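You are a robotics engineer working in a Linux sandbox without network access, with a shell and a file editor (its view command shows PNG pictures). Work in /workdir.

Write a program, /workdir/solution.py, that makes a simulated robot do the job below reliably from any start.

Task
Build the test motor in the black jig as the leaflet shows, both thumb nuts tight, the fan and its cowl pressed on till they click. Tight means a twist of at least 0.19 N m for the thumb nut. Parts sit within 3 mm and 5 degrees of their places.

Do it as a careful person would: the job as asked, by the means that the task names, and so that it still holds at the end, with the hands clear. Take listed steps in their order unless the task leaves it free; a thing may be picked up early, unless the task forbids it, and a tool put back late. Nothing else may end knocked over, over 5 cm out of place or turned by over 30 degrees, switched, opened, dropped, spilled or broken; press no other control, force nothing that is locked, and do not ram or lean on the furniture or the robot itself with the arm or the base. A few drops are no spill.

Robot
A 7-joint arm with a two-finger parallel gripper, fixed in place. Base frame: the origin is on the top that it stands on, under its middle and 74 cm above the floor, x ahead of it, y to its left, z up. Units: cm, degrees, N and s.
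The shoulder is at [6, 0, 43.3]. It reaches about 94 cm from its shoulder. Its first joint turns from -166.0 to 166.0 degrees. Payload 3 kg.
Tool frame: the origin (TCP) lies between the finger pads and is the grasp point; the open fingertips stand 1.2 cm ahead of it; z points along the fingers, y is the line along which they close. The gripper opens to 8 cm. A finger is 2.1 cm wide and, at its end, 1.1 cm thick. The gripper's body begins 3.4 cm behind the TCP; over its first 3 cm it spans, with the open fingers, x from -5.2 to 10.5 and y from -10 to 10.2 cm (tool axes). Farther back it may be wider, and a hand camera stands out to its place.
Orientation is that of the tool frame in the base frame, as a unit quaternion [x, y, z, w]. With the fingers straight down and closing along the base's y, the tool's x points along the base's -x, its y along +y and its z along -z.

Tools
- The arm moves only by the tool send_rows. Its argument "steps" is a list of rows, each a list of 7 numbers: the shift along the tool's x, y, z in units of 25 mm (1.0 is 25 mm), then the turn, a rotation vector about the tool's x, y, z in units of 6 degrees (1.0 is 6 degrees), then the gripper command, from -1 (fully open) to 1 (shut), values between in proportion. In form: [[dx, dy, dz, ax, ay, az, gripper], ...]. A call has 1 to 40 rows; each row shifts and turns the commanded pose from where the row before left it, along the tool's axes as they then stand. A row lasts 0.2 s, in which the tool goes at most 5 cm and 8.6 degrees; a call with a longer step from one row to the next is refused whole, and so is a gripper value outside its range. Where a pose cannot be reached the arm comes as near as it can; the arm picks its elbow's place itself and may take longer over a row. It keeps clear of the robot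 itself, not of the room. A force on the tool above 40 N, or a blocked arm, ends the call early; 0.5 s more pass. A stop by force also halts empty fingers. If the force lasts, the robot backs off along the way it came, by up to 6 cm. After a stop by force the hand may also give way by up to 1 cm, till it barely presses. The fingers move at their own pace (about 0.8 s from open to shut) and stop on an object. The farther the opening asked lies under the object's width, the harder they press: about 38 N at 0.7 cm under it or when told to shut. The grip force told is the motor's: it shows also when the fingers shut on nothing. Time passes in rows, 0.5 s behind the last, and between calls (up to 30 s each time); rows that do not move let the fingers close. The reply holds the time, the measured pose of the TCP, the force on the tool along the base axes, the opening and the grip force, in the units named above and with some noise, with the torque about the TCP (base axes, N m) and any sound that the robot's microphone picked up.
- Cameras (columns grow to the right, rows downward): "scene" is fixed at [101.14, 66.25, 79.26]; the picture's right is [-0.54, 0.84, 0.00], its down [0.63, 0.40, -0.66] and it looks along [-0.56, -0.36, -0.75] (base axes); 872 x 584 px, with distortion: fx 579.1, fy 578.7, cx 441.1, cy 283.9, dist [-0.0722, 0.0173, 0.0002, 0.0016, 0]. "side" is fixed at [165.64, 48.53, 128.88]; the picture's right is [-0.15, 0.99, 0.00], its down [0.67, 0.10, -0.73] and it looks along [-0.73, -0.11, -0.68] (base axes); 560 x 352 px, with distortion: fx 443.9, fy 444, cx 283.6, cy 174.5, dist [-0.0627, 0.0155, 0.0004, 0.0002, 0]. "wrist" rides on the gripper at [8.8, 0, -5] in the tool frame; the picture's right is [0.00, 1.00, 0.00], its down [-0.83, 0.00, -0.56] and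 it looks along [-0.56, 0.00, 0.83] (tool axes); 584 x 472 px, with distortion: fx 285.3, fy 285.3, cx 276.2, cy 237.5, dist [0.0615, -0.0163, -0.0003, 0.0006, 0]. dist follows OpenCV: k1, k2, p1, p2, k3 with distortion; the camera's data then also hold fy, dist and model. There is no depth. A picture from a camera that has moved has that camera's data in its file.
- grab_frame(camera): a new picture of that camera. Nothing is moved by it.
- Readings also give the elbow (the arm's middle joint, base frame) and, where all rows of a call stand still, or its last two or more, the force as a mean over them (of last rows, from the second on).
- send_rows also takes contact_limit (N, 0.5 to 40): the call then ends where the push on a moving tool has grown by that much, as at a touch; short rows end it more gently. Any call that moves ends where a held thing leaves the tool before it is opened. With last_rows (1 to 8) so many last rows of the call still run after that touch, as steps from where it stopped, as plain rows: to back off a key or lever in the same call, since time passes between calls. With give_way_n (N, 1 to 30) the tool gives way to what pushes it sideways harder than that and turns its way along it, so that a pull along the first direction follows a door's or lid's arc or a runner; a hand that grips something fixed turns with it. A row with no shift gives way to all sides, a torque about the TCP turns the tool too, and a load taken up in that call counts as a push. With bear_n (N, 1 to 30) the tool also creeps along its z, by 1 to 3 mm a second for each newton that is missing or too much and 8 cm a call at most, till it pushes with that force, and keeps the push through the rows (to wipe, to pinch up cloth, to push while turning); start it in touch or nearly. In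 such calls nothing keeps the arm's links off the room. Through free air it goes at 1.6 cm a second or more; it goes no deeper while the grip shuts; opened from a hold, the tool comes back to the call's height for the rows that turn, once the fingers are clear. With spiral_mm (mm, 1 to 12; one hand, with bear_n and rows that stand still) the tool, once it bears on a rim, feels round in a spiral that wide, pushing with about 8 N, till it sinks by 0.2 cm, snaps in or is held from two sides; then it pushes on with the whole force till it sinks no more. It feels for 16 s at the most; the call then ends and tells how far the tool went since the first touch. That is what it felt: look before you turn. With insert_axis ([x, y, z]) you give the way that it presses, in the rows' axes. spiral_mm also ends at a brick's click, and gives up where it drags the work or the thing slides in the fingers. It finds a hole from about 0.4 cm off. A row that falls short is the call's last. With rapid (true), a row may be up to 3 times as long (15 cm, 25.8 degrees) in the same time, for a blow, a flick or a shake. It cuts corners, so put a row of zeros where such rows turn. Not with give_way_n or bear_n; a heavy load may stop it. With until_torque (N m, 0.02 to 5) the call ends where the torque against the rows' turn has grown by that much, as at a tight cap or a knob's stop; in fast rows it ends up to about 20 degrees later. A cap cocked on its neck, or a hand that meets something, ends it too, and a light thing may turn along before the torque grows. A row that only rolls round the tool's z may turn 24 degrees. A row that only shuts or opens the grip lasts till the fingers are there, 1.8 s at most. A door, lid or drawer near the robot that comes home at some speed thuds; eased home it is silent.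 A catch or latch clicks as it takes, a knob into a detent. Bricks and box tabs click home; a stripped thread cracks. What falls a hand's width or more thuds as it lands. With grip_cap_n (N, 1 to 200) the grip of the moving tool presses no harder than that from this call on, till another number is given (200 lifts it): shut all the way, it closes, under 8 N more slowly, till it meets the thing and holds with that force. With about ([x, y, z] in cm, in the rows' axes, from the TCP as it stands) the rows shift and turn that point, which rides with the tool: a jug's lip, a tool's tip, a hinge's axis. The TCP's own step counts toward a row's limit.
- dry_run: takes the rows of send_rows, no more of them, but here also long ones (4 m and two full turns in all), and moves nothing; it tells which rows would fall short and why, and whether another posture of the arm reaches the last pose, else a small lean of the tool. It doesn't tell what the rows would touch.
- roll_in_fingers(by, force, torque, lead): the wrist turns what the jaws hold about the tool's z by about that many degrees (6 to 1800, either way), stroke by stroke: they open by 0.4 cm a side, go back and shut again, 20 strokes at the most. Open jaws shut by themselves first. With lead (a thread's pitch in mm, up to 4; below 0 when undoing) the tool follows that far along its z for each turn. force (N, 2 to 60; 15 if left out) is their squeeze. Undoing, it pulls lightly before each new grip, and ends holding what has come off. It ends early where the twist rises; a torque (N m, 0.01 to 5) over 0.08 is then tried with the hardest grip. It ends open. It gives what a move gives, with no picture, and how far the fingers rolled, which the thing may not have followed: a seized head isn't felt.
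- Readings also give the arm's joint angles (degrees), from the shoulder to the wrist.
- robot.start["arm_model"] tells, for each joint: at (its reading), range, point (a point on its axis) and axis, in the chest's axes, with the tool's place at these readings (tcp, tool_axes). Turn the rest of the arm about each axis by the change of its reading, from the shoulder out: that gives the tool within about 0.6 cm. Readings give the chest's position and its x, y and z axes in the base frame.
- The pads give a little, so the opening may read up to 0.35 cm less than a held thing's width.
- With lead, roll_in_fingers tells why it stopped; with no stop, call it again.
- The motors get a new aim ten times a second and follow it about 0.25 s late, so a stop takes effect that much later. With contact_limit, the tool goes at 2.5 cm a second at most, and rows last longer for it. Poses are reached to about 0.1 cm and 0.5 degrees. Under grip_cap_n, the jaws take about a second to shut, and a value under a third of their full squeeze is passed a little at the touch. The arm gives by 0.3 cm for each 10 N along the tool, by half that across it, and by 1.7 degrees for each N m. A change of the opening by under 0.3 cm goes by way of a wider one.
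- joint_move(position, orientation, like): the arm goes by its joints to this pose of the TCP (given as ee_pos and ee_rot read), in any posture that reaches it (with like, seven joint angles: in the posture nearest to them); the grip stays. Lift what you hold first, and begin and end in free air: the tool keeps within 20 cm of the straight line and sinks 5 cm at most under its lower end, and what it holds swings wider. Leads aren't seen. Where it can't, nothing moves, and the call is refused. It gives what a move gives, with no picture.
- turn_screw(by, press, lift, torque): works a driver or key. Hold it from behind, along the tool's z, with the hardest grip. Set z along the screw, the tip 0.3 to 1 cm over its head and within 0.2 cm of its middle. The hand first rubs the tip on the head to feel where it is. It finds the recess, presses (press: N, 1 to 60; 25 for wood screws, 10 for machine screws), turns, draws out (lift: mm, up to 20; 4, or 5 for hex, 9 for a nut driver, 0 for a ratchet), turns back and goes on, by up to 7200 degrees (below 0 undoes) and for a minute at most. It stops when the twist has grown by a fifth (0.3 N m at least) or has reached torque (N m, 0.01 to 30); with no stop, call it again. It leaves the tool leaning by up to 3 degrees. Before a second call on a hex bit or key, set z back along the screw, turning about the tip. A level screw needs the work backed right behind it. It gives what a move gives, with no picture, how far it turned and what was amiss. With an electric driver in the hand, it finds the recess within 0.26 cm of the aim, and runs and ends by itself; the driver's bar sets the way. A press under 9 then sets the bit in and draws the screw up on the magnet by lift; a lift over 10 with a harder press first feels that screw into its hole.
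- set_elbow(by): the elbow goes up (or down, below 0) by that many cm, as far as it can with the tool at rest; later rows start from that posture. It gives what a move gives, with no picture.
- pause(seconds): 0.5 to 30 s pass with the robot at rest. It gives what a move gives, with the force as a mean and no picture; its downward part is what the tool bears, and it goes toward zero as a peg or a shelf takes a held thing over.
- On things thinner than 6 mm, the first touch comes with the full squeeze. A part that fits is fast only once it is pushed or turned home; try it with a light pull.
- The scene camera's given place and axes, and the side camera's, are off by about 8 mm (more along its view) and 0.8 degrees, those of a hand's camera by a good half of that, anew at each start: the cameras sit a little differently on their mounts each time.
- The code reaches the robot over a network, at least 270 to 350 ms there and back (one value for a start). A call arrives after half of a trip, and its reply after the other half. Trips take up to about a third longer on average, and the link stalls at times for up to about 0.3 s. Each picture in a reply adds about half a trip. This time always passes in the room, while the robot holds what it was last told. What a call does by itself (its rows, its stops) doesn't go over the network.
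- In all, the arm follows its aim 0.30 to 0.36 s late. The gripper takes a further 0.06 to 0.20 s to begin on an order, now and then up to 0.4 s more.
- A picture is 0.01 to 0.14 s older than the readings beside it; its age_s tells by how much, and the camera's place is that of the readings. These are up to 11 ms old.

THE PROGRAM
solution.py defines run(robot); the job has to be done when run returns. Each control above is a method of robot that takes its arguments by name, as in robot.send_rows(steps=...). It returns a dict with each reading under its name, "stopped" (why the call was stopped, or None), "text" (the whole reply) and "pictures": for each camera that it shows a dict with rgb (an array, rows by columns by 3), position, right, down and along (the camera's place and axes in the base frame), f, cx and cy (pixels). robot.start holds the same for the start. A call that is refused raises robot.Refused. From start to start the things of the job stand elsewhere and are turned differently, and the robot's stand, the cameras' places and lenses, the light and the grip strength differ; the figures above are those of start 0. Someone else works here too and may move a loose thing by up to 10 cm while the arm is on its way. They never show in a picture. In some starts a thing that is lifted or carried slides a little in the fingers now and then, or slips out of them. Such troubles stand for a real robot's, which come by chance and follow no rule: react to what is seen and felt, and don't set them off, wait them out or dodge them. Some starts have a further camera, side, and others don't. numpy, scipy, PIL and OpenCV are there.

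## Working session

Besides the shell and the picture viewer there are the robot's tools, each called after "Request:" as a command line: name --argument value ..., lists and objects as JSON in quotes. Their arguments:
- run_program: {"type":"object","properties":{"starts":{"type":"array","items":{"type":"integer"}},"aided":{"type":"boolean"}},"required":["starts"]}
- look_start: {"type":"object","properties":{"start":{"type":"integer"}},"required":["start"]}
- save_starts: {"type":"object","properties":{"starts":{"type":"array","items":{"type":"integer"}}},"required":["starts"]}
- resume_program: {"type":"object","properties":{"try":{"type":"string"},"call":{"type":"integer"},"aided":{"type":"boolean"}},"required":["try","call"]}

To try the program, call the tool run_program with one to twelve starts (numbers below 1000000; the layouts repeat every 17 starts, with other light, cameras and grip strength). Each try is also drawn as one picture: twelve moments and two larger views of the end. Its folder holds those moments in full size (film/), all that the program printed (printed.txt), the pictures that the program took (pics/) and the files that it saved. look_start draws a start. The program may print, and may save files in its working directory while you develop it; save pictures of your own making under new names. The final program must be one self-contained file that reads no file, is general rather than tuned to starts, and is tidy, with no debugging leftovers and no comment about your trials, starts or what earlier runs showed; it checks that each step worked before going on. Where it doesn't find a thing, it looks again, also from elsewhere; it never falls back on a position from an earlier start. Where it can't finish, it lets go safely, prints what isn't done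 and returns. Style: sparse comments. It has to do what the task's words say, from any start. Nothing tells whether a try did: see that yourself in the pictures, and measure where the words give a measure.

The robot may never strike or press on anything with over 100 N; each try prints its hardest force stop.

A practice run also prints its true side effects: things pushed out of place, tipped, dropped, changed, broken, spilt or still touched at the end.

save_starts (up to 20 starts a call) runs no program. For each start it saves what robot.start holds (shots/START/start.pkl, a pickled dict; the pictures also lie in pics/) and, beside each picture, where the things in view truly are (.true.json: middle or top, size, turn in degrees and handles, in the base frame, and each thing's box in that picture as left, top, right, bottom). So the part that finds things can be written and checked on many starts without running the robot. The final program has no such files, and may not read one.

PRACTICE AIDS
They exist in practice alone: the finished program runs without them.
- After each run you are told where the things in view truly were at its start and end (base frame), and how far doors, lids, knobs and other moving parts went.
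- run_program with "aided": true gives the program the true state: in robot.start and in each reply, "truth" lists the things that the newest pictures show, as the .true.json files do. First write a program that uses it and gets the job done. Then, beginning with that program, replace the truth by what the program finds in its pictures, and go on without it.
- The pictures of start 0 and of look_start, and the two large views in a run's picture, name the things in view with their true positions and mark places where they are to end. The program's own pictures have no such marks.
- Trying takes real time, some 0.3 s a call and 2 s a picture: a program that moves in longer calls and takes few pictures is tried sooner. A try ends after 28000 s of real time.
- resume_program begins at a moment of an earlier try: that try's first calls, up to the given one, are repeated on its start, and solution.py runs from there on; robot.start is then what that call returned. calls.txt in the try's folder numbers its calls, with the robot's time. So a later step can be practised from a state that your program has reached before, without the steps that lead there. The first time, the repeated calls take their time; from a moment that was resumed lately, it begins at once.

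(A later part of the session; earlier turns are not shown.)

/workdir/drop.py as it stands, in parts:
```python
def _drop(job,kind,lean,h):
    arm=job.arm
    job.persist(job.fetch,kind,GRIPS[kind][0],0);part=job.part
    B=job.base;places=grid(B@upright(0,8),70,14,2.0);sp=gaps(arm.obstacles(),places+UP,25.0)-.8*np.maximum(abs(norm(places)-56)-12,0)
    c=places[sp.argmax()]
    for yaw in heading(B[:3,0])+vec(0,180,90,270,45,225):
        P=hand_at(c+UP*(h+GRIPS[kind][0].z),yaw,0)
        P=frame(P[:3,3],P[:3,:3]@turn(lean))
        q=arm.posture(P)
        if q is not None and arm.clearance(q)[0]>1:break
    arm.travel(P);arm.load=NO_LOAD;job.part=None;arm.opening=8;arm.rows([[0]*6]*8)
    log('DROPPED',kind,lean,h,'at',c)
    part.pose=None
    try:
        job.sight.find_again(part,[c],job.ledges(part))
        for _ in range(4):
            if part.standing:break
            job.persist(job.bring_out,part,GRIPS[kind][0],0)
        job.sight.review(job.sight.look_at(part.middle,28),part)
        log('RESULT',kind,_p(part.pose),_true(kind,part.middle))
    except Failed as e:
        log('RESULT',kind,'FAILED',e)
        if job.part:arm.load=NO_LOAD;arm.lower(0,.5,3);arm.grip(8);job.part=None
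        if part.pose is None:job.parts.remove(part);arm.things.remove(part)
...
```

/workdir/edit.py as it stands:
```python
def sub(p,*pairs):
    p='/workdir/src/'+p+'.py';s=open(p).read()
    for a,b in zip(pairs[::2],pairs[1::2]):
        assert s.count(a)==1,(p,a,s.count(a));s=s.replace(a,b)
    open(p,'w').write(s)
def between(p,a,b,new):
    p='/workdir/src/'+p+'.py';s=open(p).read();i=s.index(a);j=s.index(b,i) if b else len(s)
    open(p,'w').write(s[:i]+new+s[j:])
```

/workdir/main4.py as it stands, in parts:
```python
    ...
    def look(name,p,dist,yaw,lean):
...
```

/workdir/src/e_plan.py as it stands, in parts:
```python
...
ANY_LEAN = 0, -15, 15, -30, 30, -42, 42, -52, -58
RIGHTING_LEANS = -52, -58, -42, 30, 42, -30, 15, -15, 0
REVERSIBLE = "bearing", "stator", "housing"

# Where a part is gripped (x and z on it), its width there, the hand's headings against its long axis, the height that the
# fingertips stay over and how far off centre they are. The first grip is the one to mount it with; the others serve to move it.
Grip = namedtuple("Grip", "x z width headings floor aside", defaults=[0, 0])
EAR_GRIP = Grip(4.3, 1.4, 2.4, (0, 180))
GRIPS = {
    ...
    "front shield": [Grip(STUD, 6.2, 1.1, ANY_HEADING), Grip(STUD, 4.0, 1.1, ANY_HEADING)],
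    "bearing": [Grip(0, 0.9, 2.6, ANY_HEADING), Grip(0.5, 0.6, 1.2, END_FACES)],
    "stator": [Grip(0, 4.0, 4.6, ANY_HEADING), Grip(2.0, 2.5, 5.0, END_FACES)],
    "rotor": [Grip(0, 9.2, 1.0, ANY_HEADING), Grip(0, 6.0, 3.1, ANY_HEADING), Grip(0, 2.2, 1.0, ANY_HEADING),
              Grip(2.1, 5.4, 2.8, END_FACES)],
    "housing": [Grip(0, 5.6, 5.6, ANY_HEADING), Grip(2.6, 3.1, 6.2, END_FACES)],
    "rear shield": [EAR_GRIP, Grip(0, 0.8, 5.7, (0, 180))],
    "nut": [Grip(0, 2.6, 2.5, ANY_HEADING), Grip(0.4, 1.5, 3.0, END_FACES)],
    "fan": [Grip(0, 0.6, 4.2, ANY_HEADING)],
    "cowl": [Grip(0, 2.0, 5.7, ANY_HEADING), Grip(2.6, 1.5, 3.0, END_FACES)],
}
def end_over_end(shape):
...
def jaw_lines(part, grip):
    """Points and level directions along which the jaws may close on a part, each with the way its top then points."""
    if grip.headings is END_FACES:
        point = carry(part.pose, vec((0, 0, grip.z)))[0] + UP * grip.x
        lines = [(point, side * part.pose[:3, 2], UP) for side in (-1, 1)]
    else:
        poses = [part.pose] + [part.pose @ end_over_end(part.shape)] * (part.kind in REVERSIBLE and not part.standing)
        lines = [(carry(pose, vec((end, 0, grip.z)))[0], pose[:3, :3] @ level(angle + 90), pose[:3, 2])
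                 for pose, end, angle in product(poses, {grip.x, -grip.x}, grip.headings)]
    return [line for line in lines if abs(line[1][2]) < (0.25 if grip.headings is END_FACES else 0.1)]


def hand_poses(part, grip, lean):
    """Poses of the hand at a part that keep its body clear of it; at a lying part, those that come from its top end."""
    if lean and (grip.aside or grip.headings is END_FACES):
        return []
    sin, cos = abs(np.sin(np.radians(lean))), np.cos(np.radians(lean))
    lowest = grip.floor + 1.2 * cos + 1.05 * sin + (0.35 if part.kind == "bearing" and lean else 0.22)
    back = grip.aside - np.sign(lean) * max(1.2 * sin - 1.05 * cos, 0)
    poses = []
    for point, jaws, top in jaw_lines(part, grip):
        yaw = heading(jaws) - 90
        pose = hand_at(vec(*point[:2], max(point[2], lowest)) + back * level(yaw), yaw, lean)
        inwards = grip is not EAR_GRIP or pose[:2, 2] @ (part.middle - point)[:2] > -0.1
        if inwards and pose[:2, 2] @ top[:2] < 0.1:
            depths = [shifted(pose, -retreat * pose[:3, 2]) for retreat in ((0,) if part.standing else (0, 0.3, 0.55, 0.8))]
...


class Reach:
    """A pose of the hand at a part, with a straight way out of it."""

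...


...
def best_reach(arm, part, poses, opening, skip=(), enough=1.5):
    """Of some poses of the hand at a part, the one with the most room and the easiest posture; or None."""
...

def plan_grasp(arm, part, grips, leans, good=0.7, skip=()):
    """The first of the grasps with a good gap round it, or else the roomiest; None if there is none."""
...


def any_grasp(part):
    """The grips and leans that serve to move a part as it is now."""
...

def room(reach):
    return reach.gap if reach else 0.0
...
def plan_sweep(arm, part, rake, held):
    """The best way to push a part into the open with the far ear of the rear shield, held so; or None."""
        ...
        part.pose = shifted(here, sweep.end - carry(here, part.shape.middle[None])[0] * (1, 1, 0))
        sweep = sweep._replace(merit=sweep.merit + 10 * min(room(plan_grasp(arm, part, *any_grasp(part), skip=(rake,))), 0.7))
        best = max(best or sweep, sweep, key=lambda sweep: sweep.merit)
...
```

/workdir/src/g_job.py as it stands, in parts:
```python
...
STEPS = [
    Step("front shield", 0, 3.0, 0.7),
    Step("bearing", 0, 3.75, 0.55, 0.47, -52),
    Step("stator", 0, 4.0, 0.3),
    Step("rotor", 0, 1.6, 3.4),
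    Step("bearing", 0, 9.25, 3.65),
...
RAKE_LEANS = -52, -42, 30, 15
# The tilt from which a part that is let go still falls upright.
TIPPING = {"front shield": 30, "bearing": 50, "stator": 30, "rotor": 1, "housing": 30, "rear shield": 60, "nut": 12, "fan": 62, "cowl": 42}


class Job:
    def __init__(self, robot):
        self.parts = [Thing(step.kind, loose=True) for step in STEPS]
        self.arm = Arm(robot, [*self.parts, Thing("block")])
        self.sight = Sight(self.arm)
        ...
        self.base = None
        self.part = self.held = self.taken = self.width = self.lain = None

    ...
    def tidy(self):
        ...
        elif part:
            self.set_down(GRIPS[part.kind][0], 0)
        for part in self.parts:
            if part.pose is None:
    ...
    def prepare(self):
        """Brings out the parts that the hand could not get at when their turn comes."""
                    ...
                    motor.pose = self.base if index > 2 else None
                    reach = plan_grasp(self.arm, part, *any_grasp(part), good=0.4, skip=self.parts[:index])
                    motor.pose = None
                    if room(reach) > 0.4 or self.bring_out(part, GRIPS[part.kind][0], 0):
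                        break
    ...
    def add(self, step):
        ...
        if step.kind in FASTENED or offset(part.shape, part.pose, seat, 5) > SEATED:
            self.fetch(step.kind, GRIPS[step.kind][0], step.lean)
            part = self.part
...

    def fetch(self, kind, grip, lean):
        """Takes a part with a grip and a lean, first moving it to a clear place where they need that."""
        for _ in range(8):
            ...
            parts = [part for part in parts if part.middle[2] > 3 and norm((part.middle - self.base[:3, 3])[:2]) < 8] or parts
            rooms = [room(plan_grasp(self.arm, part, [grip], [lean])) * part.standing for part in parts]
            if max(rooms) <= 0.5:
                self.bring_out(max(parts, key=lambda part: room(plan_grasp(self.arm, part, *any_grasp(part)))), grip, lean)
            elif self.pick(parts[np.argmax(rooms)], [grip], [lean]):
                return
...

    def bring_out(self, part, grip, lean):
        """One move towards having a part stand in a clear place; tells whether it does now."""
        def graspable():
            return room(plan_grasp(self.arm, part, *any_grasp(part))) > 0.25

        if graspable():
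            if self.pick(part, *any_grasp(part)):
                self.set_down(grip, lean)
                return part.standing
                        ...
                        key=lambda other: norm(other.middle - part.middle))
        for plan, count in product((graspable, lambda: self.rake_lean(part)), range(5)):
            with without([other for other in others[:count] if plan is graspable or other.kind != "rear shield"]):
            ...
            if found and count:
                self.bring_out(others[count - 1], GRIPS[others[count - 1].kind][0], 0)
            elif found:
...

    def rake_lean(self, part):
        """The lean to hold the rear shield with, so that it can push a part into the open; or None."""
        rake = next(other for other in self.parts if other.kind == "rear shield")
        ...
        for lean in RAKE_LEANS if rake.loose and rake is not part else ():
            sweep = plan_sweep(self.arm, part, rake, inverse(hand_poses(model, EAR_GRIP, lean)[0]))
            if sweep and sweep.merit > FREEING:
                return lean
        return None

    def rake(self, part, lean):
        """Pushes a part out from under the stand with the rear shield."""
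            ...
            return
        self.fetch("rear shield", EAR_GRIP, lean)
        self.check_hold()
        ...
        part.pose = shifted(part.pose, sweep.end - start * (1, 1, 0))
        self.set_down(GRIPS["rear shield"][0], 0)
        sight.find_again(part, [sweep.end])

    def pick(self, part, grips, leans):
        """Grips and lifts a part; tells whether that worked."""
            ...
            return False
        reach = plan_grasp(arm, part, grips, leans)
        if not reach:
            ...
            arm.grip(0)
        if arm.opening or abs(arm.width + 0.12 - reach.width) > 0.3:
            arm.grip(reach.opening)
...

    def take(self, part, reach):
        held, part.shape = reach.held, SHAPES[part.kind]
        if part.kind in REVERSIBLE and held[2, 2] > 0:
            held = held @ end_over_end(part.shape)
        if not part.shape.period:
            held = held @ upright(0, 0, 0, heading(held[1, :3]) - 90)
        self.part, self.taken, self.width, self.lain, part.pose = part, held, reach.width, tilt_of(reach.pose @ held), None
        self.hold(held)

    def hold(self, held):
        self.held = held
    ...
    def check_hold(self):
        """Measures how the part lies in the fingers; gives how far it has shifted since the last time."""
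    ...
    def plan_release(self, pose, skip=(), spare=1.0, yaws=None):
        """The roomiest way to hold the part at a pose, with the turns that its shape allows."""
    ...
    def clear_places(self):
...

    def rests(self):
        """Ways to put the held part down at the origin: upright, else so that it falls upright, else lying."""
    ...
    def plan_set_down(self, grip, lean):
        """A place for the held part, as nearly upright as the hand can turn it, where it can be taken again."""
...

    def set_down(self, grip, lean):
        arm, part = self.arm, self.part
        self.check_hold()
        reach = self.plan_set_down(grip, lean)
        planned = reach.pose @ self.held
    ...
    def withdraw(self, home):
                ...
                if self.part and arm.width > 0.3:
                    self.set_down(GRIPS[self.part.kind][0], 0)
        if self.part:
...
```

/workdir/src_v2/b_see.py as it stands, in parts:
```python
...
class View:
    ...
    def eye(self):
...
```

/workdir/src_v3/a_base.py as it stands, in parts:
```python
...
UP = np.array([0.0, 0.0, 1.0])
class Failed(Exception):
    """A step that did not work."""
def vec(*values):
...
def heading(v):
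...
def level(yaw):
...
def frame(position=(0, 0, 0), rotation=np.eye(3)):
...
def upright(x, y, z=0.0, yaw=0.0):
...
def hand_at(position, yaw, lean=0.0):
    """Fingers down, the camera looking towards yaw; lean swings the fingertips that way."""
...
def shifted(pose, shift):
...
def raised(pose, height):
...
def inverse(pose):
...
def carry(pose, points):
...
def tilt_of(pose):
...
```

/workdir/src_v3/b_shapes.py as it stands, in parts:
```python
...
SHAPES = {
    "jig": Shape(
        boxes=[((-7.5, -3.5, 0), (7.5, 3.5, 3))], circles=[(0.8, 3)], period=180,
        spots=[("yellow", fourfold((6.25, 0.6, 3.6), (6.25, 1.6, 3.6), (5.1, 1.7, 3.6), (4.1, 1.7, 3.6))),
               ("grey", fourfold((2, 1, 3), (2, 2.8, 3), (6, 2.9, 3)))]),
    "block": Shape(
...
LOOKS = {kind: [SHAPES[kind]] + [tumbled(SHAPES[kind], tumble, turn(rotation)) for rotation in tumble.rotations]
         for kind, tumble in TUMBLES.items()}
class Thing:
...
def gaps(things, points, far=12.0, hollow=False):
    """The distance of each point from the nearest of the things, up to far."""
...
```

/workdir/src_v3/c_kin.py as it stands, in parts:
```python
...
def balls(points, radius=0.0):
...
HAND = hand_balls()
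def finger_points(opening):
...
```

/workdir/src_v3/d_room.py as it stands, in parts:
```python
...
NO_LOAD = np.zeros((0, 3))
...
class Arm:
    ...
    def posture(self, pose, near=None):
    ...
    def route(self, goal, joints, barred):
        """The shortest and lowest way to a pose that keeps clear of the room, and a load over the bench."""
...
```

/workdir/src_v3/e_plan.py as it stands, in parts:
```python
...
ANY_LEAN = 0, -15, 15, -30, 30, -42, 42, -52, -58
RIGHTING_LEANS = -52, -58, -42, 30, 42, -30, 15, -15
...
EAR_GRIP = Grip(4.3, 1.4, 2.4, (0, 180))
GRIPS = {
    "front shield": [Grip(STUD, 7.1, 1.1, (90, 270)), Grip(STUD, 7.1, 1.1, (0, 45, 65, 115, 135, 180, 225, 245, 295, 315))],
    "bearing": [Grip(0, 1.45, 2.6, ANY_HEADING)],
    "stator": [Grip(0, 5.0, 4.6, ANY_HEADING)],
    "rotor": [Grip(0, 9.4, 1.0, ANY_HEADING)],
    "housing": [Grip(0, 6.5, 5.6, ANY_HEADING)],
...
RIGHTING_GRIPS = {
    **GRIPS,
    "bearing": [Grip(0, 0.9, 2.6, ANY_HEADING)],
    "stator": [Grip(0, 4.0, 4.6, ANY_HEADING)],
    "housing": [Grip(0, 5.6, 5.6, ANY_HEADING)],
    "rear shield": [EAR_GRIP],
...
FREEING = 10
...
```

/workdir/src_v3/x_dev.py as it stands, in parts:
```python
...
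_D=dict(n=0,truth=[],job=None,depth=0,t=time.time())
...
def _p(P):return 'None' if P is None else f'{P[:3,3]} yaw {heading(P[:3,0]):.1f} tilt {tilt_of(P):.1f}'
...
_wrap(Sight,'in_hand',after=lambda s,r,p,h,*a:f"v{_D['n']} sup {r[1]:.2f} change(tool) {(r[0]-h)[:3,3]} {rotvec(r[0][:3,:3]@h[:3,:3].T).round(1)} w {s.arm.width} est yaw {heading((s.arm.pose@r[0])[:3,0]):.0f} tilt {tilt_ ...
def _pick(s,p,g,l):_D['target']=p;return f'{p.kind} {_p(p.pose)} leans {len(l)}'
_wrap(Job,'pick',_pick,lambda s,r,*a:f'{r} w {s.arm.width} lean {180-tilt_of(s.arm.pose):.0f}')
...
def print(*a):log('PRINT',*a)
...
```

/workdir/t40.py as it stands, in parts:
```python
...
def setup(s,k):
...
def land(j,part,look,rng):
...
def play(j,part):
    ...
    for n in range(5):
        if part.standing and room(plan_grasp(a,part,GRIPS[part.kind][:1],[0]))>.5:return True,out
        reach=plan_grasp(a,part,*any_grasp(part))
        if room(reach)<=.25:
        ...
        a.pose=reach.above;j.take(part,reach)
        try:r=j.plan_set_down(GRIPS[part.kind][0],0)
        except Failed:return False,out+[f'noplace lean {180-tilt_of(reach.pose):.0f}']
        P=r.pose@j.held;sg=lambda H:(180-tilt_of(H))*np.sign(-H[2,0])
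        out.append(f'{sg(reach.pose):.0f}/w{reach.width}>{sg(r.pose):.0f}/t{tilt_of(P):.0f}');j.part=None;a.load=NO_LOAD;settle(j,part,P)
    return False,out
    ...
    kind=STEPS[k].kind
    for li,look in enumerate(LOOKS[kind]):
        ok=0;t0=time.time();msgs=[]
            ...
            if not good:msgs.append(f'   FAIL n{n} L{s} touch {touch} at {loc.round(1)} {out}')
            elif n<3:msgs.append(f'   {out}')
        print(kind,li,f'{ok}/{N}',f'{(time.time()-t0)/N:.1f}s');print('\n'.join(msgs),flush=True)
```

```bash
cd /workdir && cat > p2.py <<'EOF'
from edit import *
between('e_plan','# Where a part is gripped','EAR_GRIP =','''# The tilt from which a part that is let go still falls upright.
TIPPING = {"front shield": 30, "bearing": 50, "stator": 30, "rotor": 1, "housing": 30, "rear shield": 60, "nut": 12, "fan": 62, "cowl": 42}

# Where a part is gripped (x and z on it), its width there, the hand's headings against its long axis, the height that the
# fingertips stay over, the hand's lean, and how far the jaws are off centre and off square.
# The first grip is the one to mount a part with; the others serve to move it.
Grip = namedtuple("Grip", "x z width headings floor lean aside skew", defaults=[0, 0, 0, 0])
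''')
between('e_plan','def hand_poses','class Reach:','''def hand_poses(part, grip):
    """Poses of the hand at a part that keep its body clear of it; at a lying part, those that come from its top end."""
    sin, cos = abs(np.sin(np.radians(grip.lean))), np.cos(np.radians(grip.lean))
    lowest = grip.floor + 1.2 * cos + 1.05 * sin + (0.35 if part.kind == "bearing" and sin > 0.6 else 0.22)
    back = grip.aside - np.sign(grip.lean) * max(1.2 * sin - 1.05 * cos, 0)
    poses = []
    for point, jaws, top in jaw_lines(part, grip):
        yaw = heading(jaws) - 90 + grip.skew
        pose = hand_at(vec(*point[:2], max(point[2], lowest)) + back * level(yaw), yaw, grip.lean)
        inwards = grip.x != EAR_GRIP.x or pose[:2, 2] @ (part.middle - point)[:2] > -0.1
        if inwards and (abs(grip.lean) < 40 or pose[:2, 2] @ top[:2] < 0.1):
            depths = [shifted(pose, -retreat * pose[:3, 2]) for retreat in ((0,) if part.standing else (0, 0.3, 0.55, 0.8))]
            poses += [pose for pose in depths if (gaps([part], carry(pose, HAND[:, :3])) - HAND[:, 3]).min() > 0.1][:1]
    return poses


def in_fingers(part, hand):
    """A part's pose in the hand; of those that look alike, the one with its top to the wrist and its y along the jaws."""
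    held = inverse(hand) @ part.pose
    if part.kind in REVERSIBLE and held[2, 2] > 0:
        held = held @ end_over_end(part.shape)
    return held if SHAPES[part.kind].period else held @ upright(0, 0, 0, heading(held[1, :3]) - 90)


def rests(part, held, tilt_now):
    """Ways to put a held part down at the origin: upright, else so that it falls upright, else lying."""
    body, last = np.vstack([HAND, balls(finger_points(4))]), -np.inf
    turns = [hand_at(UP, 0, lean)[:3, :3] @ held[:3, :3] for lean in range(-80, 81, 2)]
    for rotation in [np.eye(3)] + sorted(turns, key=tilt_of):
        tilt = tilt_of(rotation)
        if tilt > last + 7 and not TIPPING[part.kind] < tilt < min(tilt_now - 8, 85):
            rest = frame(-UP * (part.shape.lines[:, :3] @ rotation[2]).min() * (tilt > 0), rotation)
            if (carry(rest @ inverse(held), body[:, :3])[:, 2] - body[:, 3]).min() > 0.15:
                last = tilt
                yield rest


''')
between('e_plan','def plan_grasp','def room(','''def plan_grasp(arm, part, grips, good=0.7, skip=()):
    """The first of the grips with a good gap round it, or else the roomiest; None if there is none."""
    best = None
    for grip in grips:
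        width = max(min(grip.width + abs(grip.skew) / 16, 2 * part.shape.reach), grip.width)
        reach = best_reach(arm, part, hand_poses(part, grip), min(width + 1.5, 8), skip)
        if reach and (not best or reach.gap > best.gap + 0.05):
            best, best.grip = reach, grip
        if best and best.gap > good:
            break
    return best


def righting_grips(part):
    """The grips that can stand a tumbled part up or, if none can, turn it much of the way."""
    grips, tilt = [], tilt_of(part.pose)
    for lean, grip in product(RIGHTING_LEANS, RIGHTING_GRIPS[part.kind]):
        for pose in hand_poses(part, grip._replace(lean=lean))[:1]:
            grips.append((tilt_of(next(rests(part, in_fingers(part, pose), tilt), part.pose)), grip._replace(lean=lean)))
    return [grip for end, grip in grips if end <= TIPPING[part.kind]] or [grip for end, grip in grips if end < tilt - 70]


def any_grip(part):
    """The grips that serve to move a part as it is now, the best first."""
    grips = [grip._replace(lean=lean) for lean in ANY_LEAN for grip in (GRIPS if part.standing else RIGHTING_GRIPS)[part.kind]]
    steep = [grip for grip in grips if abs(grip.lean) < 40]
    grips += [grip._replace(aside=aside) for grip in steep for aside in (-0.55, 0.55) if aside * grip.lean <= 0]
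    if part.standing:
        return grips
    steep = [grip for grip in grips if abs(grip.lean) < 40 and grip.width < 5 and 1 < tilt_of(part.pose) < 170]
    return righting_grips(part) + grips + [grip._replace(skew=skew) for skew in (20, -20, 40, -40) for grip in steep
                                           if abs(skew) * part.shape.reach < 130]


''')
sub('e_plan','plan_grasp(arm, part, *any_grasp(part), skip=(rake,))','plan_grasp(arm, part, any_grip(part), skip=(rake,))',
 'RIGHTING_LEANS = -52, -58, -42, 30, 42, -30, 15, -15, 0','RIGHTING_LEANS = -52, -58, -42, 30, 42, -30, 15, -15')
between('g_job','# The tilt from which','class Job:','''

''')
between('g_job','    def rests(self)','    def set_down','''    def plan_set_down(self, grip):
        """A place for the held part, as nearly upright as the hand can turn it, where it can be taken again."""
        part, places = self.part, self.clear_places()
        for rest in rests(part, self.held, self.lain):
            tilt, best, best_gap = tilt_of(rest), None, 0.3
            for index, (place, yaw) in enumerate(product(places, range(0, 360 if tilt else part.shape.period or 1, 45))):
                spot = place @ upright(0, 0, 0, yaw)
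                reach = self.plan_release(spot @ rest, (), 1.5, [0] if tilt else None)
                if room(reach) > best_gap:
                    part.pose = spot @ rest if tilt > TIPPING[part.kind] else spot
                    gap = min(reach.gap, max(room(plan_grasp(self.arm, part, [grip] if part.standing else righting_grips(part)[:3])), 0.35))
                    part.pose = None
                    if gap > best_gap:
                        best, best_gap = reach, gap
                if best_gap > max(1.2 - 0.03 * index, 0.6):
                    break
            if best:
                return best
        raise Failed(f"there is no clear place for the {part.kind}")

''')
between('g_job','    def take(','    def hold(','''    def take(self, part, reach):
        held = in_fingers(part, part.pose @ inverse(reach.held))
        self.part, self.taken, self.width, self.lain = part, held, reach.grip.width, tilt_of(reach.pose @ held)
        part.pose, part.shape = None, SHAPES[part.kind]
        self.hold(held)

''')
sub('g_job',
'''            self.set_down(GRIPS[part.kind][0], 0)
        for part''','''            self.set_down()
        for part''',
'plan_grasp(self.arm, part, *any_grasp(part), good=0.4','plan_grasp(self.arm, part, any_grip(part), good=0.4',
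'self.bring_out(part, GRIPS[part.kind][0], 0)','self.bring_out(part)',
'self.fetch(step.kind, GRIPS[step.kind][0], step.lean)','self.fetch(step.kind, GRIPS[step.kind][0]._replace(lean=step.lean))',
'''    def fetch(self, kind, grip, lean):
        """Takes a part with a grip and a lean, first moving it to a clear place where they need that."""''',
'''    def fetch(self, kind, grip):
        """Takes a part with a grip, first moving it to a clear place where that needs it."""''',
'plan_grasp(self.arm, part, [grip], [lean])) * part.standing','plan_grasp(self.arm, part, [grip])) * part.standing',
'room(plan_grasp(self.arm, part, *any_grasp(part)))), grip, lean)','room(plan_grasp(self.arm, part, any_grip(part)))), grip)',
'self.pick(parts[np.argmax(rooms)], [grip], [lean])','self.pick(parts[np.argmax(rooms)], [grip])',
'def bring_out(self, part, grip, lean):','def bring_out(self, part, grip=None):',
'return room(plan_grasp(self.arm, part, *any_grasp(part))) > 0.25','return room(plan_grasp(self.arm, part, any_grip(part), good=0.25)) > 0.25',
'''            if self.pick(part, *any_grasp(part)):
                self.set_down(grip, lean)''','''            if self.pick(part):
                self.set_down(grip)''',
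'self.bring_out(others[count - 1], GRIPS[others[count - 1].kind][0], 0)','self.bring_out(others[count - 1])',
'lambda: self.rake_lean(part)','lambda: self.rake_grip(part)',
'''    def rake_lean(self, part):
        """The lean to hold''','''    def rake_grip(self, part):
        """The grip to hold''',
'''            sweep = plan_sweep(self.arm, part, rake, inverse(hand_poses(model, EAR_GRIP, lean)[0]))
            if sweep and sweep.merit > FREEING:
                return lean''','''            grip = EAR_GRIP._replace(lean=lean)
            sweep = plan_sweep(self.arm, part, rake, inverse(hand_poses(model, grip)[0]))
            if sweep and sweep.merit > FREEING:
                return grip''',
'def rake(self, part, lean):','def rake(self, part, grip):',
'self.fetch("rear shield", EAR_GRIP, lean)','self.fetch("rear shield", grip)',
'self.set_down(GRIPS["rear shield"][0], 0)','self.set_down()',
'def pick(self, part, grips, leans):','def pick(self, part, grips=None):',
'reach = plan_grasp(arm, part, grips, leans)','reach = plan_grasp(arm, part, grips or any_grip(part))',
'if arm.opening or abs(arm.width + 0.12 - reach.width) > 0.3:','if arm.opening or arm.width < 0.5 or abs(arm.width + 0.12 - reach.grip.width) > 0.3 + abs(reach.grip.skew) / 16:',
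'''    def set_down(self, grip, lean):
        arm, part = self.arm, self.part
        self.check_hold()
        reach = self.plan_set_down(grip, lean)''','''    def set_down(self, grip=None):
        arm, part = self.arm, self.part
        self.check_hold()
        reach = self.plan_set_down(grip or GRIPS[part.kind][0])''',
'self.set_down(GRIPS[self.part.kind][0], 0)','self.set_down()')
sub('x_dev',"def _pick(s,p,g,l):_D['target']=p;return f'{p.kind} {_p(p.pose)} leans {len(l)}'","def _pick(s,p,g=None):_D['target']=p;return f'{p.kind} {_p(p.pose)} any {not g}'\n_wrap(Job,'take',after=lambda s,r,p,re:f'{re.grip[:3]} {re.grip[5:]} gap {re.gap:.2f}')\n_wrap(Job,'plan_set_down',after=lambda s,r,*a:f'{_p(r.pose@s.held)} lean {180-tilt_of(r.pose):.0f} gap {r.gap:.2f}')")
s=open('t40.py').read()
s=s.replace('GRIPS[part.kind][:1],[0])','GRIPS[part.kind][:1])').replace('*any_grasp(part)','any_grip(part)').replace('GRIPS[part.kind][0],0)','GRIPS[part.kind][0])').replace("/w{reach.width}>","/w{reach.grip.width}{reach.grip[6:] if any(reach.grip[6:]) else str()}>")
open('t40.py','w').write(s)
s=open('drop.py').read().replace('GRIPS[kind][0],0)','GRIPS[kind][0])');open('drop.py','w').write(s)
EOF
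python3 p2.py && sed -i 's/elif n<3:/elif n<2 and li:/' t40.py && (python3 t40.py 16 0 2 3 6 9 > o1.txt 2>&1 &  python3 t40.py 16 4 5 7 10 > o2.txt 2>&1; wait); cat o1.txt o2.txt
```

```text
front shield 0 16/16 0.2s

front shield 1 16/16 1.9s
   ['30/w1.1>-77/t0']
   ['15/w1.1>-80/t12']
front shield 2 16/16 1.0s
   ['-42/w1.1>53/t0']
   ['-30/w1.1>-40/t85', '-52/w1.1>43/t0']
stator 0 16/16 0.7s

stator 1 16/16 2.6s
   ['-52/w4.6>38/t0']
   ['-52/w5.0>-26/t90', '-52/w4.6>38/t0']
rotor 0 16/16 0.4s

rotor 1 16/16 3.9s
   ['0/w3.1>-8/t82', '-52/w1.0>38/t0']
   ['-52/w3.1>38/t0']
rear shield 0 16/16 0.8s

rear shield 1 10/16 2.5s
   ['0/w2.4>-80/t100', '-52/w2.4>70/t58']
   FAIL n1 L9 touch False at [-5.4 10.5  0.8] ['0/w2.4>-80/t100', '0/w2.4>80/t100', '0/w2.4>80/t100', '0/w2.4>80/t100', '0/w2.4>80/t100']
   FAIL n8 L7 touch False at [18.3  2.4  0.8] ['0/w2.4>80/t100', '0/w2.4>80/t100', '0/w2.4>80/t100', '0/w2.4>80/t100', '0/w2.4>80/t100']
   FAIL n9 L11 touch False at [20.3  3.7  0.8] ['nograsp']
   FAIL n11 L5 touch True at [3.9 9.4 0.8] ['0/w2.4>80/t100', '0/w2.4>-80/t100', '0/w2.4>-80/t100', '0/w2.4>-80/t100', '0/w2.4>-80/t100']
   FAIL n12 L3 touch False at [6.5 7.6 0.8] ['nograsp']
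   FAIL n15 L5 touch True at [8.1 6.3 0.8] ['nograsp']
fan 0 16/16 1.5s

fan 1 15/16 2.4s
   ['0/w4.2>34/t104', '-52/w4.2>36/t50']
   ['30/w4.2(-0.55, 20)>-56/t133', '-42/w4.2>34/t62']
   FAIL n15 L1 touch True at [-8.7 -5.3  1.3] ['nograsp']
fan 2 15/16 2.7s
   ['-52/w4.2>36/t92', '-52/w4.2>36/t50']
   ['30/w4.2(-0.55, 0)>-60/t90', '-52/w4.2>36/t50']
   FAIL n5 L16 touch False at [14.4 -8.4  1. ] ['-52/w4.2>36/t92', '-42/w4.2>10/t86', '-42/w4.2>10/t86', '-42/w4.2>10/t86', '-42/w4.2>10/t86']
bearing 0 16/16 1.8s

bearing 1 15/16 3.8s
   ['15/w1.2>-22/t90', '-42/w2.6>22/t26']
   ['0/w1.2>-28/t90', '-52/w2.6>20/t18']
   FAIL n7 L11 touch True at [-4.   4.9  1.3] ['nograsp']
housing 0 16/16 0.6s

housing 1 16/16 1.6s
   ['15/w6.2>-66/t90', '-42/w5.6>48/t0']
   ['-42/w6.2>-48/t90', '-42/w5.6>48/t0']
nut 0 16/16 2.8s

nut 1 15/16 4.0s
   ['15/w3.0(-0.55, 40)>24/t72', '-52/w2.5>26/t0']
   ['15/w3.0(0, 20)>-12/t70', '-42/w2.5>36/t0']
   FAIL n10 L0 touch True at [0.3 5.3 1.1] ['nograsp']
nut 2 14/16 10.4s
   FAIL n0 L16 touch True at [ 8.8 -3.   1.5] ['nograsp']
   ['-52/w2.5>30/t98', '-52/w2.5>26/t0']
   FAIL n10 L0 touch False at [0.4 5.3 1.5] ['30/w2.5(-0.55, 0)>-54/t96', '-30/w2.5>-38/t70', '-30/w2.5>-38/t70', '-30/w2.5>-38/t70', '-30/w2.5>-38/t70']
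cowl 0 16/16 1.5s

cowl 1 16/16 2.0s
   ['30/w5.7>-58/t2']
   ['0/w3.0>-70/t90', '-52/w5.7>36/t2']
cowl 2 16/16 3.0s
   ['-52/w5.7>40/t88', '-52/w5.7>36/t2']
   ['-52/w5.7>40/t88', '-52/w5.7>36/t2']
```

```bash
cd /workdir && cat > p3.py <<'EOF'
from edit import *
between('e_plan','def rests(','class Reach:','''def rests(part, held):
    """Ways to put a held part down at the origin so that it comes to rest upright or, failing that, lying."""
    body = np.vstack([HAND, balls(finger_points(4))])
    turns = [np.eye(3)] + [hand_at(UP, 0, lean)[:3, :3] @ held[:3, :3] for lean in sorted(range(-80, 81, 2), key=abs)]
    for aim in (tilt_of(look.rest) for look in LOOKS[part.kind]):
        last = -np.inf
        for rotation in sorted(turns, key=lambda rotation: abs(tilt_of(rotation) - aim) // 2):
            off = abs(tilt_of(rotation) - aim)
            if last + 7 < off <= (18 if aim else TIPPING[part.kind]):
                rest = frame(-UP * (part.shape.lines[:, :3] @ rotation[2]).min() * (aim + off > 0), rotation)
                if (carry(rest @ inverse(held), body[:, :3])[:, 2] - body[:, 3]).min() > 0.15:
                    last = off
                    yield rest


''')
sub('e_plan','next(rests(part, in_fingers(part, pose), tilt), part.pose)','next(rests(part, in_fingers(part, pose)), part.pose)',
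'if end < tilt - 70]','if end < tilt - 30]',
'''    lowest = grip.floor + 1.2 * cos + 1.05 * sin + (0.35 if part.kind == "bearing" and sin > 0.6 else 0.22)
''','''    depth = 1.2 * cos + 1.05 * sin
    lowest = grip.floor + depth + (0.35 if part.kind == "bearing" and sin > 0.6 else 0.22)
''','''        pose = hand_at(vec(*point[:2], max(point[2], lowest)) + back * level(yaw), yaw, grip.lean)
''','''        height = max(point[2] + (depth + grip.x) * (grip.headings is END_FACES), lowest)
        pose = hand_at(vec(*point[:2], height) + back * level(yaw), yaw, grip.lean)
''','''        point = carry(part.pose, vec((0, 0, grip.z)))[0] + UP * grip.x
        lines = [(point, side * part.pose[:3, 2], UP) for side in (-1, 1)]
''','''        lines = [(carry(part.pose, vec((0, 0, grip.z)))[0], side * part.pose[:3, 2], UP) for side in (-1, 1)]
''','Grip(0.5, 0.6, 1.2, END_FACES)','Grip(-0.8, 0.6, 1.2, END_FACES)','Grip(2.0, 2.5, 5.0, END_FACES)','Grip(0.7, 2.5, 5.0, END_FACES)',
'Grip(2.1, 5.4, 2.8, END_FACES)','Grip(0.9, 5.4, 2.8, END_FACES)','Grip(2.6, 3.1, 6.2, END_FACES)','Grip(1.3, 3.1, 6.2, END_FACES)',
'Grip(0.4, 1.5, 3.0, END_FACES)','Grip(-0.8, 1.5, 3.0, END_FACES)','Grip(2.6, 1.5, 3.0, END_FACES)','Grip(1.3, 1.5, 3.0, END_FACES)')
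sub('g_job','rests(part, self.held, self.lain)','rests(part, self.held)',
'self.part, self.taken, self.width, self.lain = part, held, reach.grip.width, tilt_of(reach.pose @ held)','self.part, self.taken, self.width = part, held, reach.grip.width',
' = self.lain = None',' = None')
EOF
python3 p3.py && sed -i 's/for li,look in enumerate(LOOKS\[kind\]):/for li,look in list(enumerate(LOOKS[kind]))[1:]:/' t40.py && (python3 t40.py 16 0 3 6 9 > o1.txt 2>&1 &  python3 t40.py 16 2 4 5 7 10 > o2.txt 2>&1; wait); cat o1.txt o2.txt
```

```text
Still running in the background as job /tmp/bash_jobs.1000/572055e42d96 (pid 7734).
```

```bash
cd /workdir && cat o1.txt o2.txt; top -bn1 | head -12
```

```text
front shield 1 16/16 1.8s
   ['30/w1.1>-77/t0']
   ['15/w1.1>-80/t12']
front shield 2 16/16 1.0s
   ['-42/w1.1>53/t0']
   ['-30/w1.1>-18/t107', '-52/w1.1>43/t0']
rotor 1 16/16 3.7s
   ['0/w3.1>0/t90', '-52/w1.0>38/t0']
   ['-52/w3.1>38/t0']
rear shield 1 13/16 1.8s
   ['0/w2.4>0/t180', '-52/w2.4>70/t58']
   ['0/w2.4>0/t180', '-52/w2.4>70/t58']
   FAIL n9 L11 touch False at [20.3  3.7  0.8] ['nograsp']
   FAIL n12 L3 touch False at [6.5 7.6 0.8] ['nograsp']
   FAIL n15 L5 touch True at [8.1 6.3 0.8] ['nograsp']
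fan 1 15/16 2.7s
   ['0/w4.2>0/t138', '-52/w4.2>36/t50']
   ['30/w4.2(-0.55, 20)>28/t140', '-52/w4.2>36/t50']
   FAIL n15 L1 touch True at [-8.7 -5.3  1.3] ['nograsp']
fan 2 16/16 2.8s
   ['-52/w4.2>-10/t138', '-52/w4.2>36/t50']
   ['30/w4.2(-0.55, 0)>-12/t138', '0/w4.2>0/t138', '-42/w4.2>34/t62']
stator 1 16/16 3.3s
   ['-52/w4.6>38/t0']
   ['-52/w5.0>-0/t90', '-52/w4.6>38/t0']
bearing 1 15/16 3.3s
   ['15/w1.2>0/t90', '-42/w2.6>22/t26']
   ['0/w1.2>0/t90', '-52/w2.6>18/t20']
   FAIL n7 L11 touch True at [-4.   4.9  1.3] ['nograsp']
housing 1 16/16 1.5s
   ['15/w6.2>0/t90', '-52/w5.6>38/t0']
   ['-42/w6.2>-0/t90', '-52/w5.6>38/t0']
nut 1 15/16 4.1s
   ['15/w3.0(-0.55, 40)>12/t80', '-52/w2.5>26/t0']
   ['30/w3.0(-0.55, 0)>0/t80', '-42/w2.5>36/t0']
   FAIL n10 L0 touch True at [0.3 5.3 1.1] ['nograsp']
top - 15:01:26 up  8:46,  0 users,  load average: 1.10, 1.11, 1.17
Tasks: 76 total, 2 running, 74 sleep, 0 d-sleep, 0 stopped, 0 zombie
%Cpu(s): 46.7 us,  2.2 sy,  0.0 ni, 42.2 id,  2.2 wa,  0.0 hi,  2.2 si,  4.4 st 
MiB Mem :   3991.8 total,   3573.0 free,    416.8 used,    231.7 buff/cache     
MiB Swap:      0.0 total,      0.0 free,      0.0 used.   3574.9 avail Mem 

  PID USER      PR  NI    VIRT    RES    SHR S  %CPU  %MEM     TIME+ COMMAND
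 7741 agent     20   0  502200 105204  52780 R  97.8   2.6  14:36.81 python3.13
  441 root      20   0   25440  19532   5336 S   4.9   0.5   3:39.83 python3.13
    1 root      10 -10   69064  14324  10048 S   0.0   0.4   2:55.77 process_a+
    2 root      20   0       0      0      0 S   0.0   0.0   0:00.03 kthreadd
    3 root      20   0       0      0      0 S   0.0   0.0   0:00.00 pool_work+
```

```bash
cd /workdir && kill -- -$(cat /tmp/bash_jobs.1000/572055e42d96/pid); cat > t41.py <<'EOF'
from t40 import *
import cProfile,pstats,signal
k,li,n=map(int,sys.argv[1:4])
kind=STEPS[k].kind;look=LOOKS[kind][li]
rng=np.random.default_rng(n*100+k);s=rng.integers(17);j=setup(s,k);part=j.parts[k];land(j,part,look,rng)
f=Job.plan_release
def pr(self,pose,*a):
    r=f(self,pose,*a);C.append((round(tilt_of(pose)),round(room(r),1)));return r
C=[];Job.plan_release=pr
def h(*a):raise KeyboardInterrupt
signal.signal(signal.SIGALRM,h);signal.alarm(60)
p=cProfile.Profile();p.enable()
try:print(play(j,part))
except KeyboardInterrupt:pass
p.disable();print(len(C),C[:60]);pstats.Stats(p).sort_stats('cumtime').print_stats(22)
EOF
python3 t41.py 7 2 10 2>&1 | cut -c1-200 | grep -v '^$' | head -40
```

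```text
171 [(178, 0.0), (178, 0.0), (178, np.float64(0.8)), (178, np.float64(0.4)), (178, np.float64(0.4)), (178, np.float64(2.3)), (178, np.float64(0.3)), (178, 0.0), (178, 0.0), (178, 0.0), (178, 0.0), (17
         19419551 function calls in 60.000 seconds
   Ordered by: cumulative time
   List reduced from 186 to 22 due to restriction <22>
   ncalls  tottime  percall  cumtime  percall filename:lineno(function)
        1    0.000    0.000   60.000   60.000 /workdir/t40.py:34(play)
        2    0.005    0.002   50.376   25.188 <string>:246(plan_set_down)
    74493    3.274    0.000   30.189    0.000 <string>:130(gaps)
       54    0.003    0.000   28.841    0.534 <string>:147(plan_grasp)
      256    0.031    0.000   28.761    0.112 <string>:127(best_reach)
       54    0.024    0.000   27.377    0.507 <string>:160(righting_grips)
      949    1.219    0.001   25.908    0.027 <string>:58(hand_poses)
   101536    3.964    0.000   21.099    0.000 <string>:165(gap)
     2942    0.005    0.000   14.264    0.005 <string>:58(posture)
     2942    0.109    0.000   14.260    0.005 <string>:78(solve)
     2130    0.121    0.000   14.259    0.007 <string>:46(clearance)
     2942    0.779    0.000   14.124    0.005 <string>:51(postures)
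   237057    4.838    0.000   12.589    0.000 <string>:108(box_gap)
  1061513    8.889    0.000    8.889    0.000 {method 'reduce' of 'numpy.ufunc' objects}
   349544    0.684    0.000    6.825    0.000 <string>:24(norm)
    35304    2.294    0.000    6.642    0.000 <string>:9(swing)
      868    0.399    0.000    5.161    0.006 <string>:84(rests)
      432    0.001    0.000    5.134    0.012 {built-in method builtins.next}
     5884    0.277    0.000    4.720    0.001 <string>:66(by_shoulder)
     5884    0.429    0.000    4.151    0.001 <string>:19(two_turns)
```

```bash
cd /workdir && cat > p4.py <<'EOF'
from edit import *
sub('e_plan','(18 if aim else','(30 if aim else')
between('g_job','    def plan_set_down','    def set_down','''    def plan_set_down(self, grip):
        """A place for the held part, as nearly upright as the hand can turn it, where it can be taken again."""
        part, places = self.part, self.clear_places()
        for rest in rests(part, self.held):
            tilt, best, best_gap = tilt_of(rest), None, 0.3
            later = Thing(part.kind, rest if tilt > TIPPING[part.kind] else np.eye(4))
            grips, settled = [grip] if later.standing else righting_grips(later)[:3], later.pose
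            for index, (place, yaw) in enumerate(product(places, range(0, 360 if tilt else part.shape.period or 1, 45))):
                reach = self.plan_release(place @ upright(0, 0, 0, yaw) @ rest, (), 1.5, [0] if tilt else None)
                if room(reach) > best_gap:
                    later.pose = place @ upright(0, 0, 0, yaw) @ settled
                    gap = min(reach.gap, max(room(plan_grasp(self.arm, later, grips)), 0.35))
                    if gap > best_gap:
                        best, best_gap = reach, gap
                if best_gap > max(1.2 - 0.03 * index, 0.6):
                    break
            if best:
                return best
        raise Failed(f"there is no clear place for the {part.kind}")

''')
EOF
python3 p4.py; (timeout 500 python3 t40.py 14 7 > o1.txt 2>&1 &  timeout 500 python3 t40.py 12 10 9 > o2.txt 2>&1; wait); cat o1.txt o2.txt; cat t26.py
```

```text
nut 1 13/14 3.6s
   ['15/w3.0(-0.55, 40)>12/t80', '-52/w2.5>26/t0']
   ['30/w3.0(-0.55, 0)>0/t80', '-42/w2.5>36/t0']
   FAIL n10 L0 touch True at [0.3 5.3 1.1] ['nograsp']
nut 2 12/14 8.4s
   FAIL n0 L16 touch True at [ 8.8 -3.   1.5] ['nograsp']
   ['-52/w2.5>30/t98', '-52/w2.5>26/t0']
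   FAIL n10 L0 touch False at [0.4 5.3 1.5] ['30/w2.5(-0.55, 0)>-54/t96', '-30/w2.5>-30/t78', '-30/w2.5>-30/t78', '-30/w2.5>-30/t78', '-30/w2.5>-30/t78']
cowl 1 12/12 1.4s
   ['30/w5.7>-58/t2']
   ['0/w3.0>0/t90', '-52/w5.7>36/t2']
cowl 2 12/12 3.0s
   ['-52/w5.7>38/t90', '-52/w5.7>36/t2']
   ['-52/w5.7>36/t92', '-52/w5.7>36/t2']
fan 1 12/12 2.2s
   ['0/w4.2>0/t138', '-52/w4.2>36/t50']
   ['30/w4.2(-0.55, 20)>28/t140', '-52/w4.2>36/t50']
fan 2 12/12 2.8s
   ['-52/w4.2>-10/t138', '-52/w4.2>36/t50']
   ['30/w4.2(-0.55, 0)>-12/t138', '0/w4.2>0/t138', '-42/w4.2>34/t62']
from t22 import *
import sys
def job(s):
    arm,parts,B=setup(s);j=Job.__new__(Job);j.arm=arm;j.parts=parts;j.base=B;j.motor=[];j.part=None
    class S:bench=B
    j.sight=S
    return j
if __name__=='__main__':
  for s in map(int,sys.argv[1:]):
    j=job(s);t0=time.time();out=[]
    def pick(part,grips,leans):
        r=plan_grasp(j.arm,part,grips,leans);out.append(f'pick {part.kind} {180-tilt_of(r.pose):.0f} {r.gap:.1f}')
        j.part,j.width,part.pose=part,r.width,None;j.hold(r.held);j.arm.pose=r.above;j.arm.joints=r.joints[-1];j.arm.width=r.width;return True
    def set_down(g,l):
        r=j.plan_set_down(g,l);n=len(j.arm.route(raised(r.pose,2),j.arm.posture(raised(r.pose,2)),[]));j.part.pose=r.pose@j.held;j.arm.load=NO_LOAD;out.append(f'down {j.part.pose[:2,3].round()} {r.gap:.1f} legs {n}')
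    def rake(part,lean):
        j.fetch('rear shield',EAR_GRIP,lean);w=plan_sweep(j.arm,part,j.part,j.held);out.append(f'RAKE {part.kind} {lean} {w.merit:.1f} {w.poses[1][:2,3].round()}->{w.end[:2].round()} legs {len(j.arm.route(raised(w.poses[0],.8),w.joints,[]))}')
        j.arm.pose=w.poses[-1];j.arm.joints=j.arm.posture(j.arm.pose,w.joints)
        part.pose=upright(*w.end);set_down(GRIPS['rear shield'][0],0)
    j.pick,j.set_down,j.rake=pick,set_down,rake
    try:j.prepare()
    except Failed as e:out.append(f'FAILED {e}')
    print(s,' | '.join(out),'%.0fs'%(time.time()-t0),flush=True)
```

```bash
cd /workdir && sed -i 's/max(1.2 - 0.03 \* index, 0.6)/max(1.2 - 0.03 * index, 0.75)/' src/g_job.py && cat > t26.py <<'EOF'
from t40 import *
if __name__=='__main__':
  for s in map(int,sys.argv[1:]):
    j=setup(s,0);t0=time.time();out=[]
    def pick(part,grips=None):
        r=plan_grasp(j.arm,part,grips or any_grip(part));out.append(f'pick {part.kind} {r.grip[5:]} {r.gap:.1f}')
        j.take(part,r);j.arm.pose=r.above;j.arm.joints=r.joints[-1];j.arm.width=r.grip.width;return True
    def set_down(g=None):
        r=j.plan_set_down(g or GRIPS[j.part.kind][0]);n=len(j.arm.route(raised(r.pose,2),j.arm.posture(raised(r.pose,2)),[]));j.part.pose=r.pose@j.held;j.arm.load=NO_LOAD;out.append(f'down {j.part.pose[:2,3].round()} {r.gap:.1f} legs {n}');j.part=None
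    def rake(part,grip):
        j.fetch('rear shield',grip);w=plan_sweep(j.arm,part,j.part,j.held);out.append(f'RAKE {part.kind} {grip.lean} {w.merit:.1f} {w.poses[1][:2,3].round()}->{w.end[:2].round()} legs {len(j.arm.route(raised(w.poses[0],.8),w.joints,[]))}')
        j.arm.pose=w.poses[-1];j.arm.joints=j.arm.posture(j.arm.pose,w.joints)
        part.pose=upright(*w.end);set_down()
    j.pick,j.set_down,j.rake=pick,set_down,rake
    try:
        for step,p in zip(STEPS,j.parts):
            if step.kind in('front shield','rear shield'):j.prepare();out.append('/')
            j.fetch(step.kind,GRIPS[step.kind][0]._replace(lean=step.lean));out.pop();p=j.part;p.pose=j.base@upright(step.x,0,step.z);p.loose=False;j.motor.append(p);j.part=None;j.arm.load=NO_LOAD
    except Failed as e:out.append(f'FAILED {e}')
    print(s,' | '.join(out),'%.0fs'%(time.time()-t0),flush=True)
EOF
(timeout 560 python3 t26.py 0 5 7 8 1 2 3 4 6 > o1.txt 2>&1 &  timeout 560 python3 t26.py 11 12 14 9 10 13 15 16 > o2.txt 2>&1; wait); cat o1.txt o2.txt
```

```text
0 pick rear shield (-15, 0, 0) 2.2 | down [30. 13.] 2.2 legs 3 | pick rear shield (-52, 0, 0) 2.2 | RAKE bearing -52 12.1 [21. -4.]->[20. 12.] legs 1 | down [31. 14.] 2.2 legs 3 | pick bearing (-15, 0, 0) 0.9 | down [47. 47.] 1.6 legs 2 | / | pick bearing (0, 0, 0) 1.5 | down [35. 38.] 1.9 legs 3 | pick bearing (-42, 0, 0) 0.4 | down [24. 35.] 1.9 legs 3 | / 84s
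5 pick nut (0, 0, 0) 2.5 | down [47. 49.] 2.0 legs 3 | pick nut (-42, 0, 0) 0.6 | down [23. 25.] 1.3 legs 1 | pick rear shield (0, 0, 0) 1.0 | down [42. 45.] 1.4 legs 1 | pick rear shield (-52, 0, 0) 2.2 | RAKE fan -52 11.5 [ 2. 24.]->[20. 15.] legs 2 | down [38. 41.] 2.2 legs 2 | / | / | pick rear shield (0, 0, 0) 1.5 | down [58. 35.] 2.1 legs 3 | pick fan (-30, 0, 0) 1.0 | down [58. 35.] 3.0 legs 3 | pick cowl (-15, 0, 0) 1.6 | down [58. 35.] 2.9 legs 2 374s
7 pick bearing (15, 0, 0) 0.4 | down [ 52. -20.] 1.5 legs 2 | / | / | pick nut (-15, 0, 0) 2.4 | down [ 62. -20.] 3.2 legs 2 | pick nut (-58, 0, 0) 0.4 | down [ 62. -20.] 2.6 legs 3 40s
11 pick cowl (-15, 0, 0) 1.6 | down [ 35. -35.] 1.8 legs 2 | pick rear shield (-15, 0, 0) 0.8 | down [28.  3.] 2.2 legs 1 | pick rear shield (-52, 0, 0) 2.2 | RAKE fan -52 12.4 [20.  8.]->[11. 27.] legs 1 | down [ 54. -45.] 1.4 legs 3 | / | pick stator (-15, 0, 0) 4.0 | down [ 54. -31.] 3.5 legs 1 | / | pick fan (15, 0, 0) 1.3 | down [ 61. -30.] 2.1 legs 1 95s
12 pick rear shield (0, 0, 0) 1.0 | down [26. 32.] 2.4 legs 1 | pick rear shield (-52, 0, 0) 2.2 | RAKE fan -52 12.7 [ 7. 28.]->[20. 16.] legs 1 | down [24. 32.] 2.2 legs 2 | / | pick bearing (-15, 0, 0) 2.2 | down [58. 12.] 1.3 legs 3 | / | pick fan (-30, 0, 0) 1.3 | down [24. 32.] 3.0 legs 1 46s
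14 pick rear shield (-52, 0, 0) 2.0 | RAKE fan -52 13.0 [10. 27.]->[20. 16.] legs 1 | down [20. 32.] 2.2 legs 2 | / | pick stator (-15, 0, 0) 4.0 | down [72. 16.] 4.0 legs 1 | / | pick fan (-30, 0, 0) 1.3 | down [24. 32.] 3.0 legs 1 44s
9 / | pick housing (-30, 0, 0) 4.0 | down [ 72. -12.] 4.0 legs 1 | / | pick rear shield (0, 0, 0) 1.6 | down [ 66. -18.] 2.4 legs 1 | pick nut (-15, 0, 0) 1.9 | down [ 66. -18.] 3.3 legs 3 18s
10 / | pick bearing (15, 0, 0) 1.8 | down [ 34. -23.] 1.5 legs 3 | / | pick fan (-15, 0, 0) 3.0 | down [ 49. -55.] 3.0 legs 1 37s
13 / | pick stator (-15, 0, 0) 4.0 | down [48. 51.] 4.0 legs 1 | / | pick rear shield (-15, 0, 0) 2.2 | down [57. 34.] 2.2 legs 3 15s
15 / | / | pick nut (15, 0, 0) 1.7 | down [21. 35.] 3.3 legs 3 29s
16 / | / | pick rear shield (-42, 0, 0) 1.1 | down [ 34. -59.] 2.2 legs 3 14s
```

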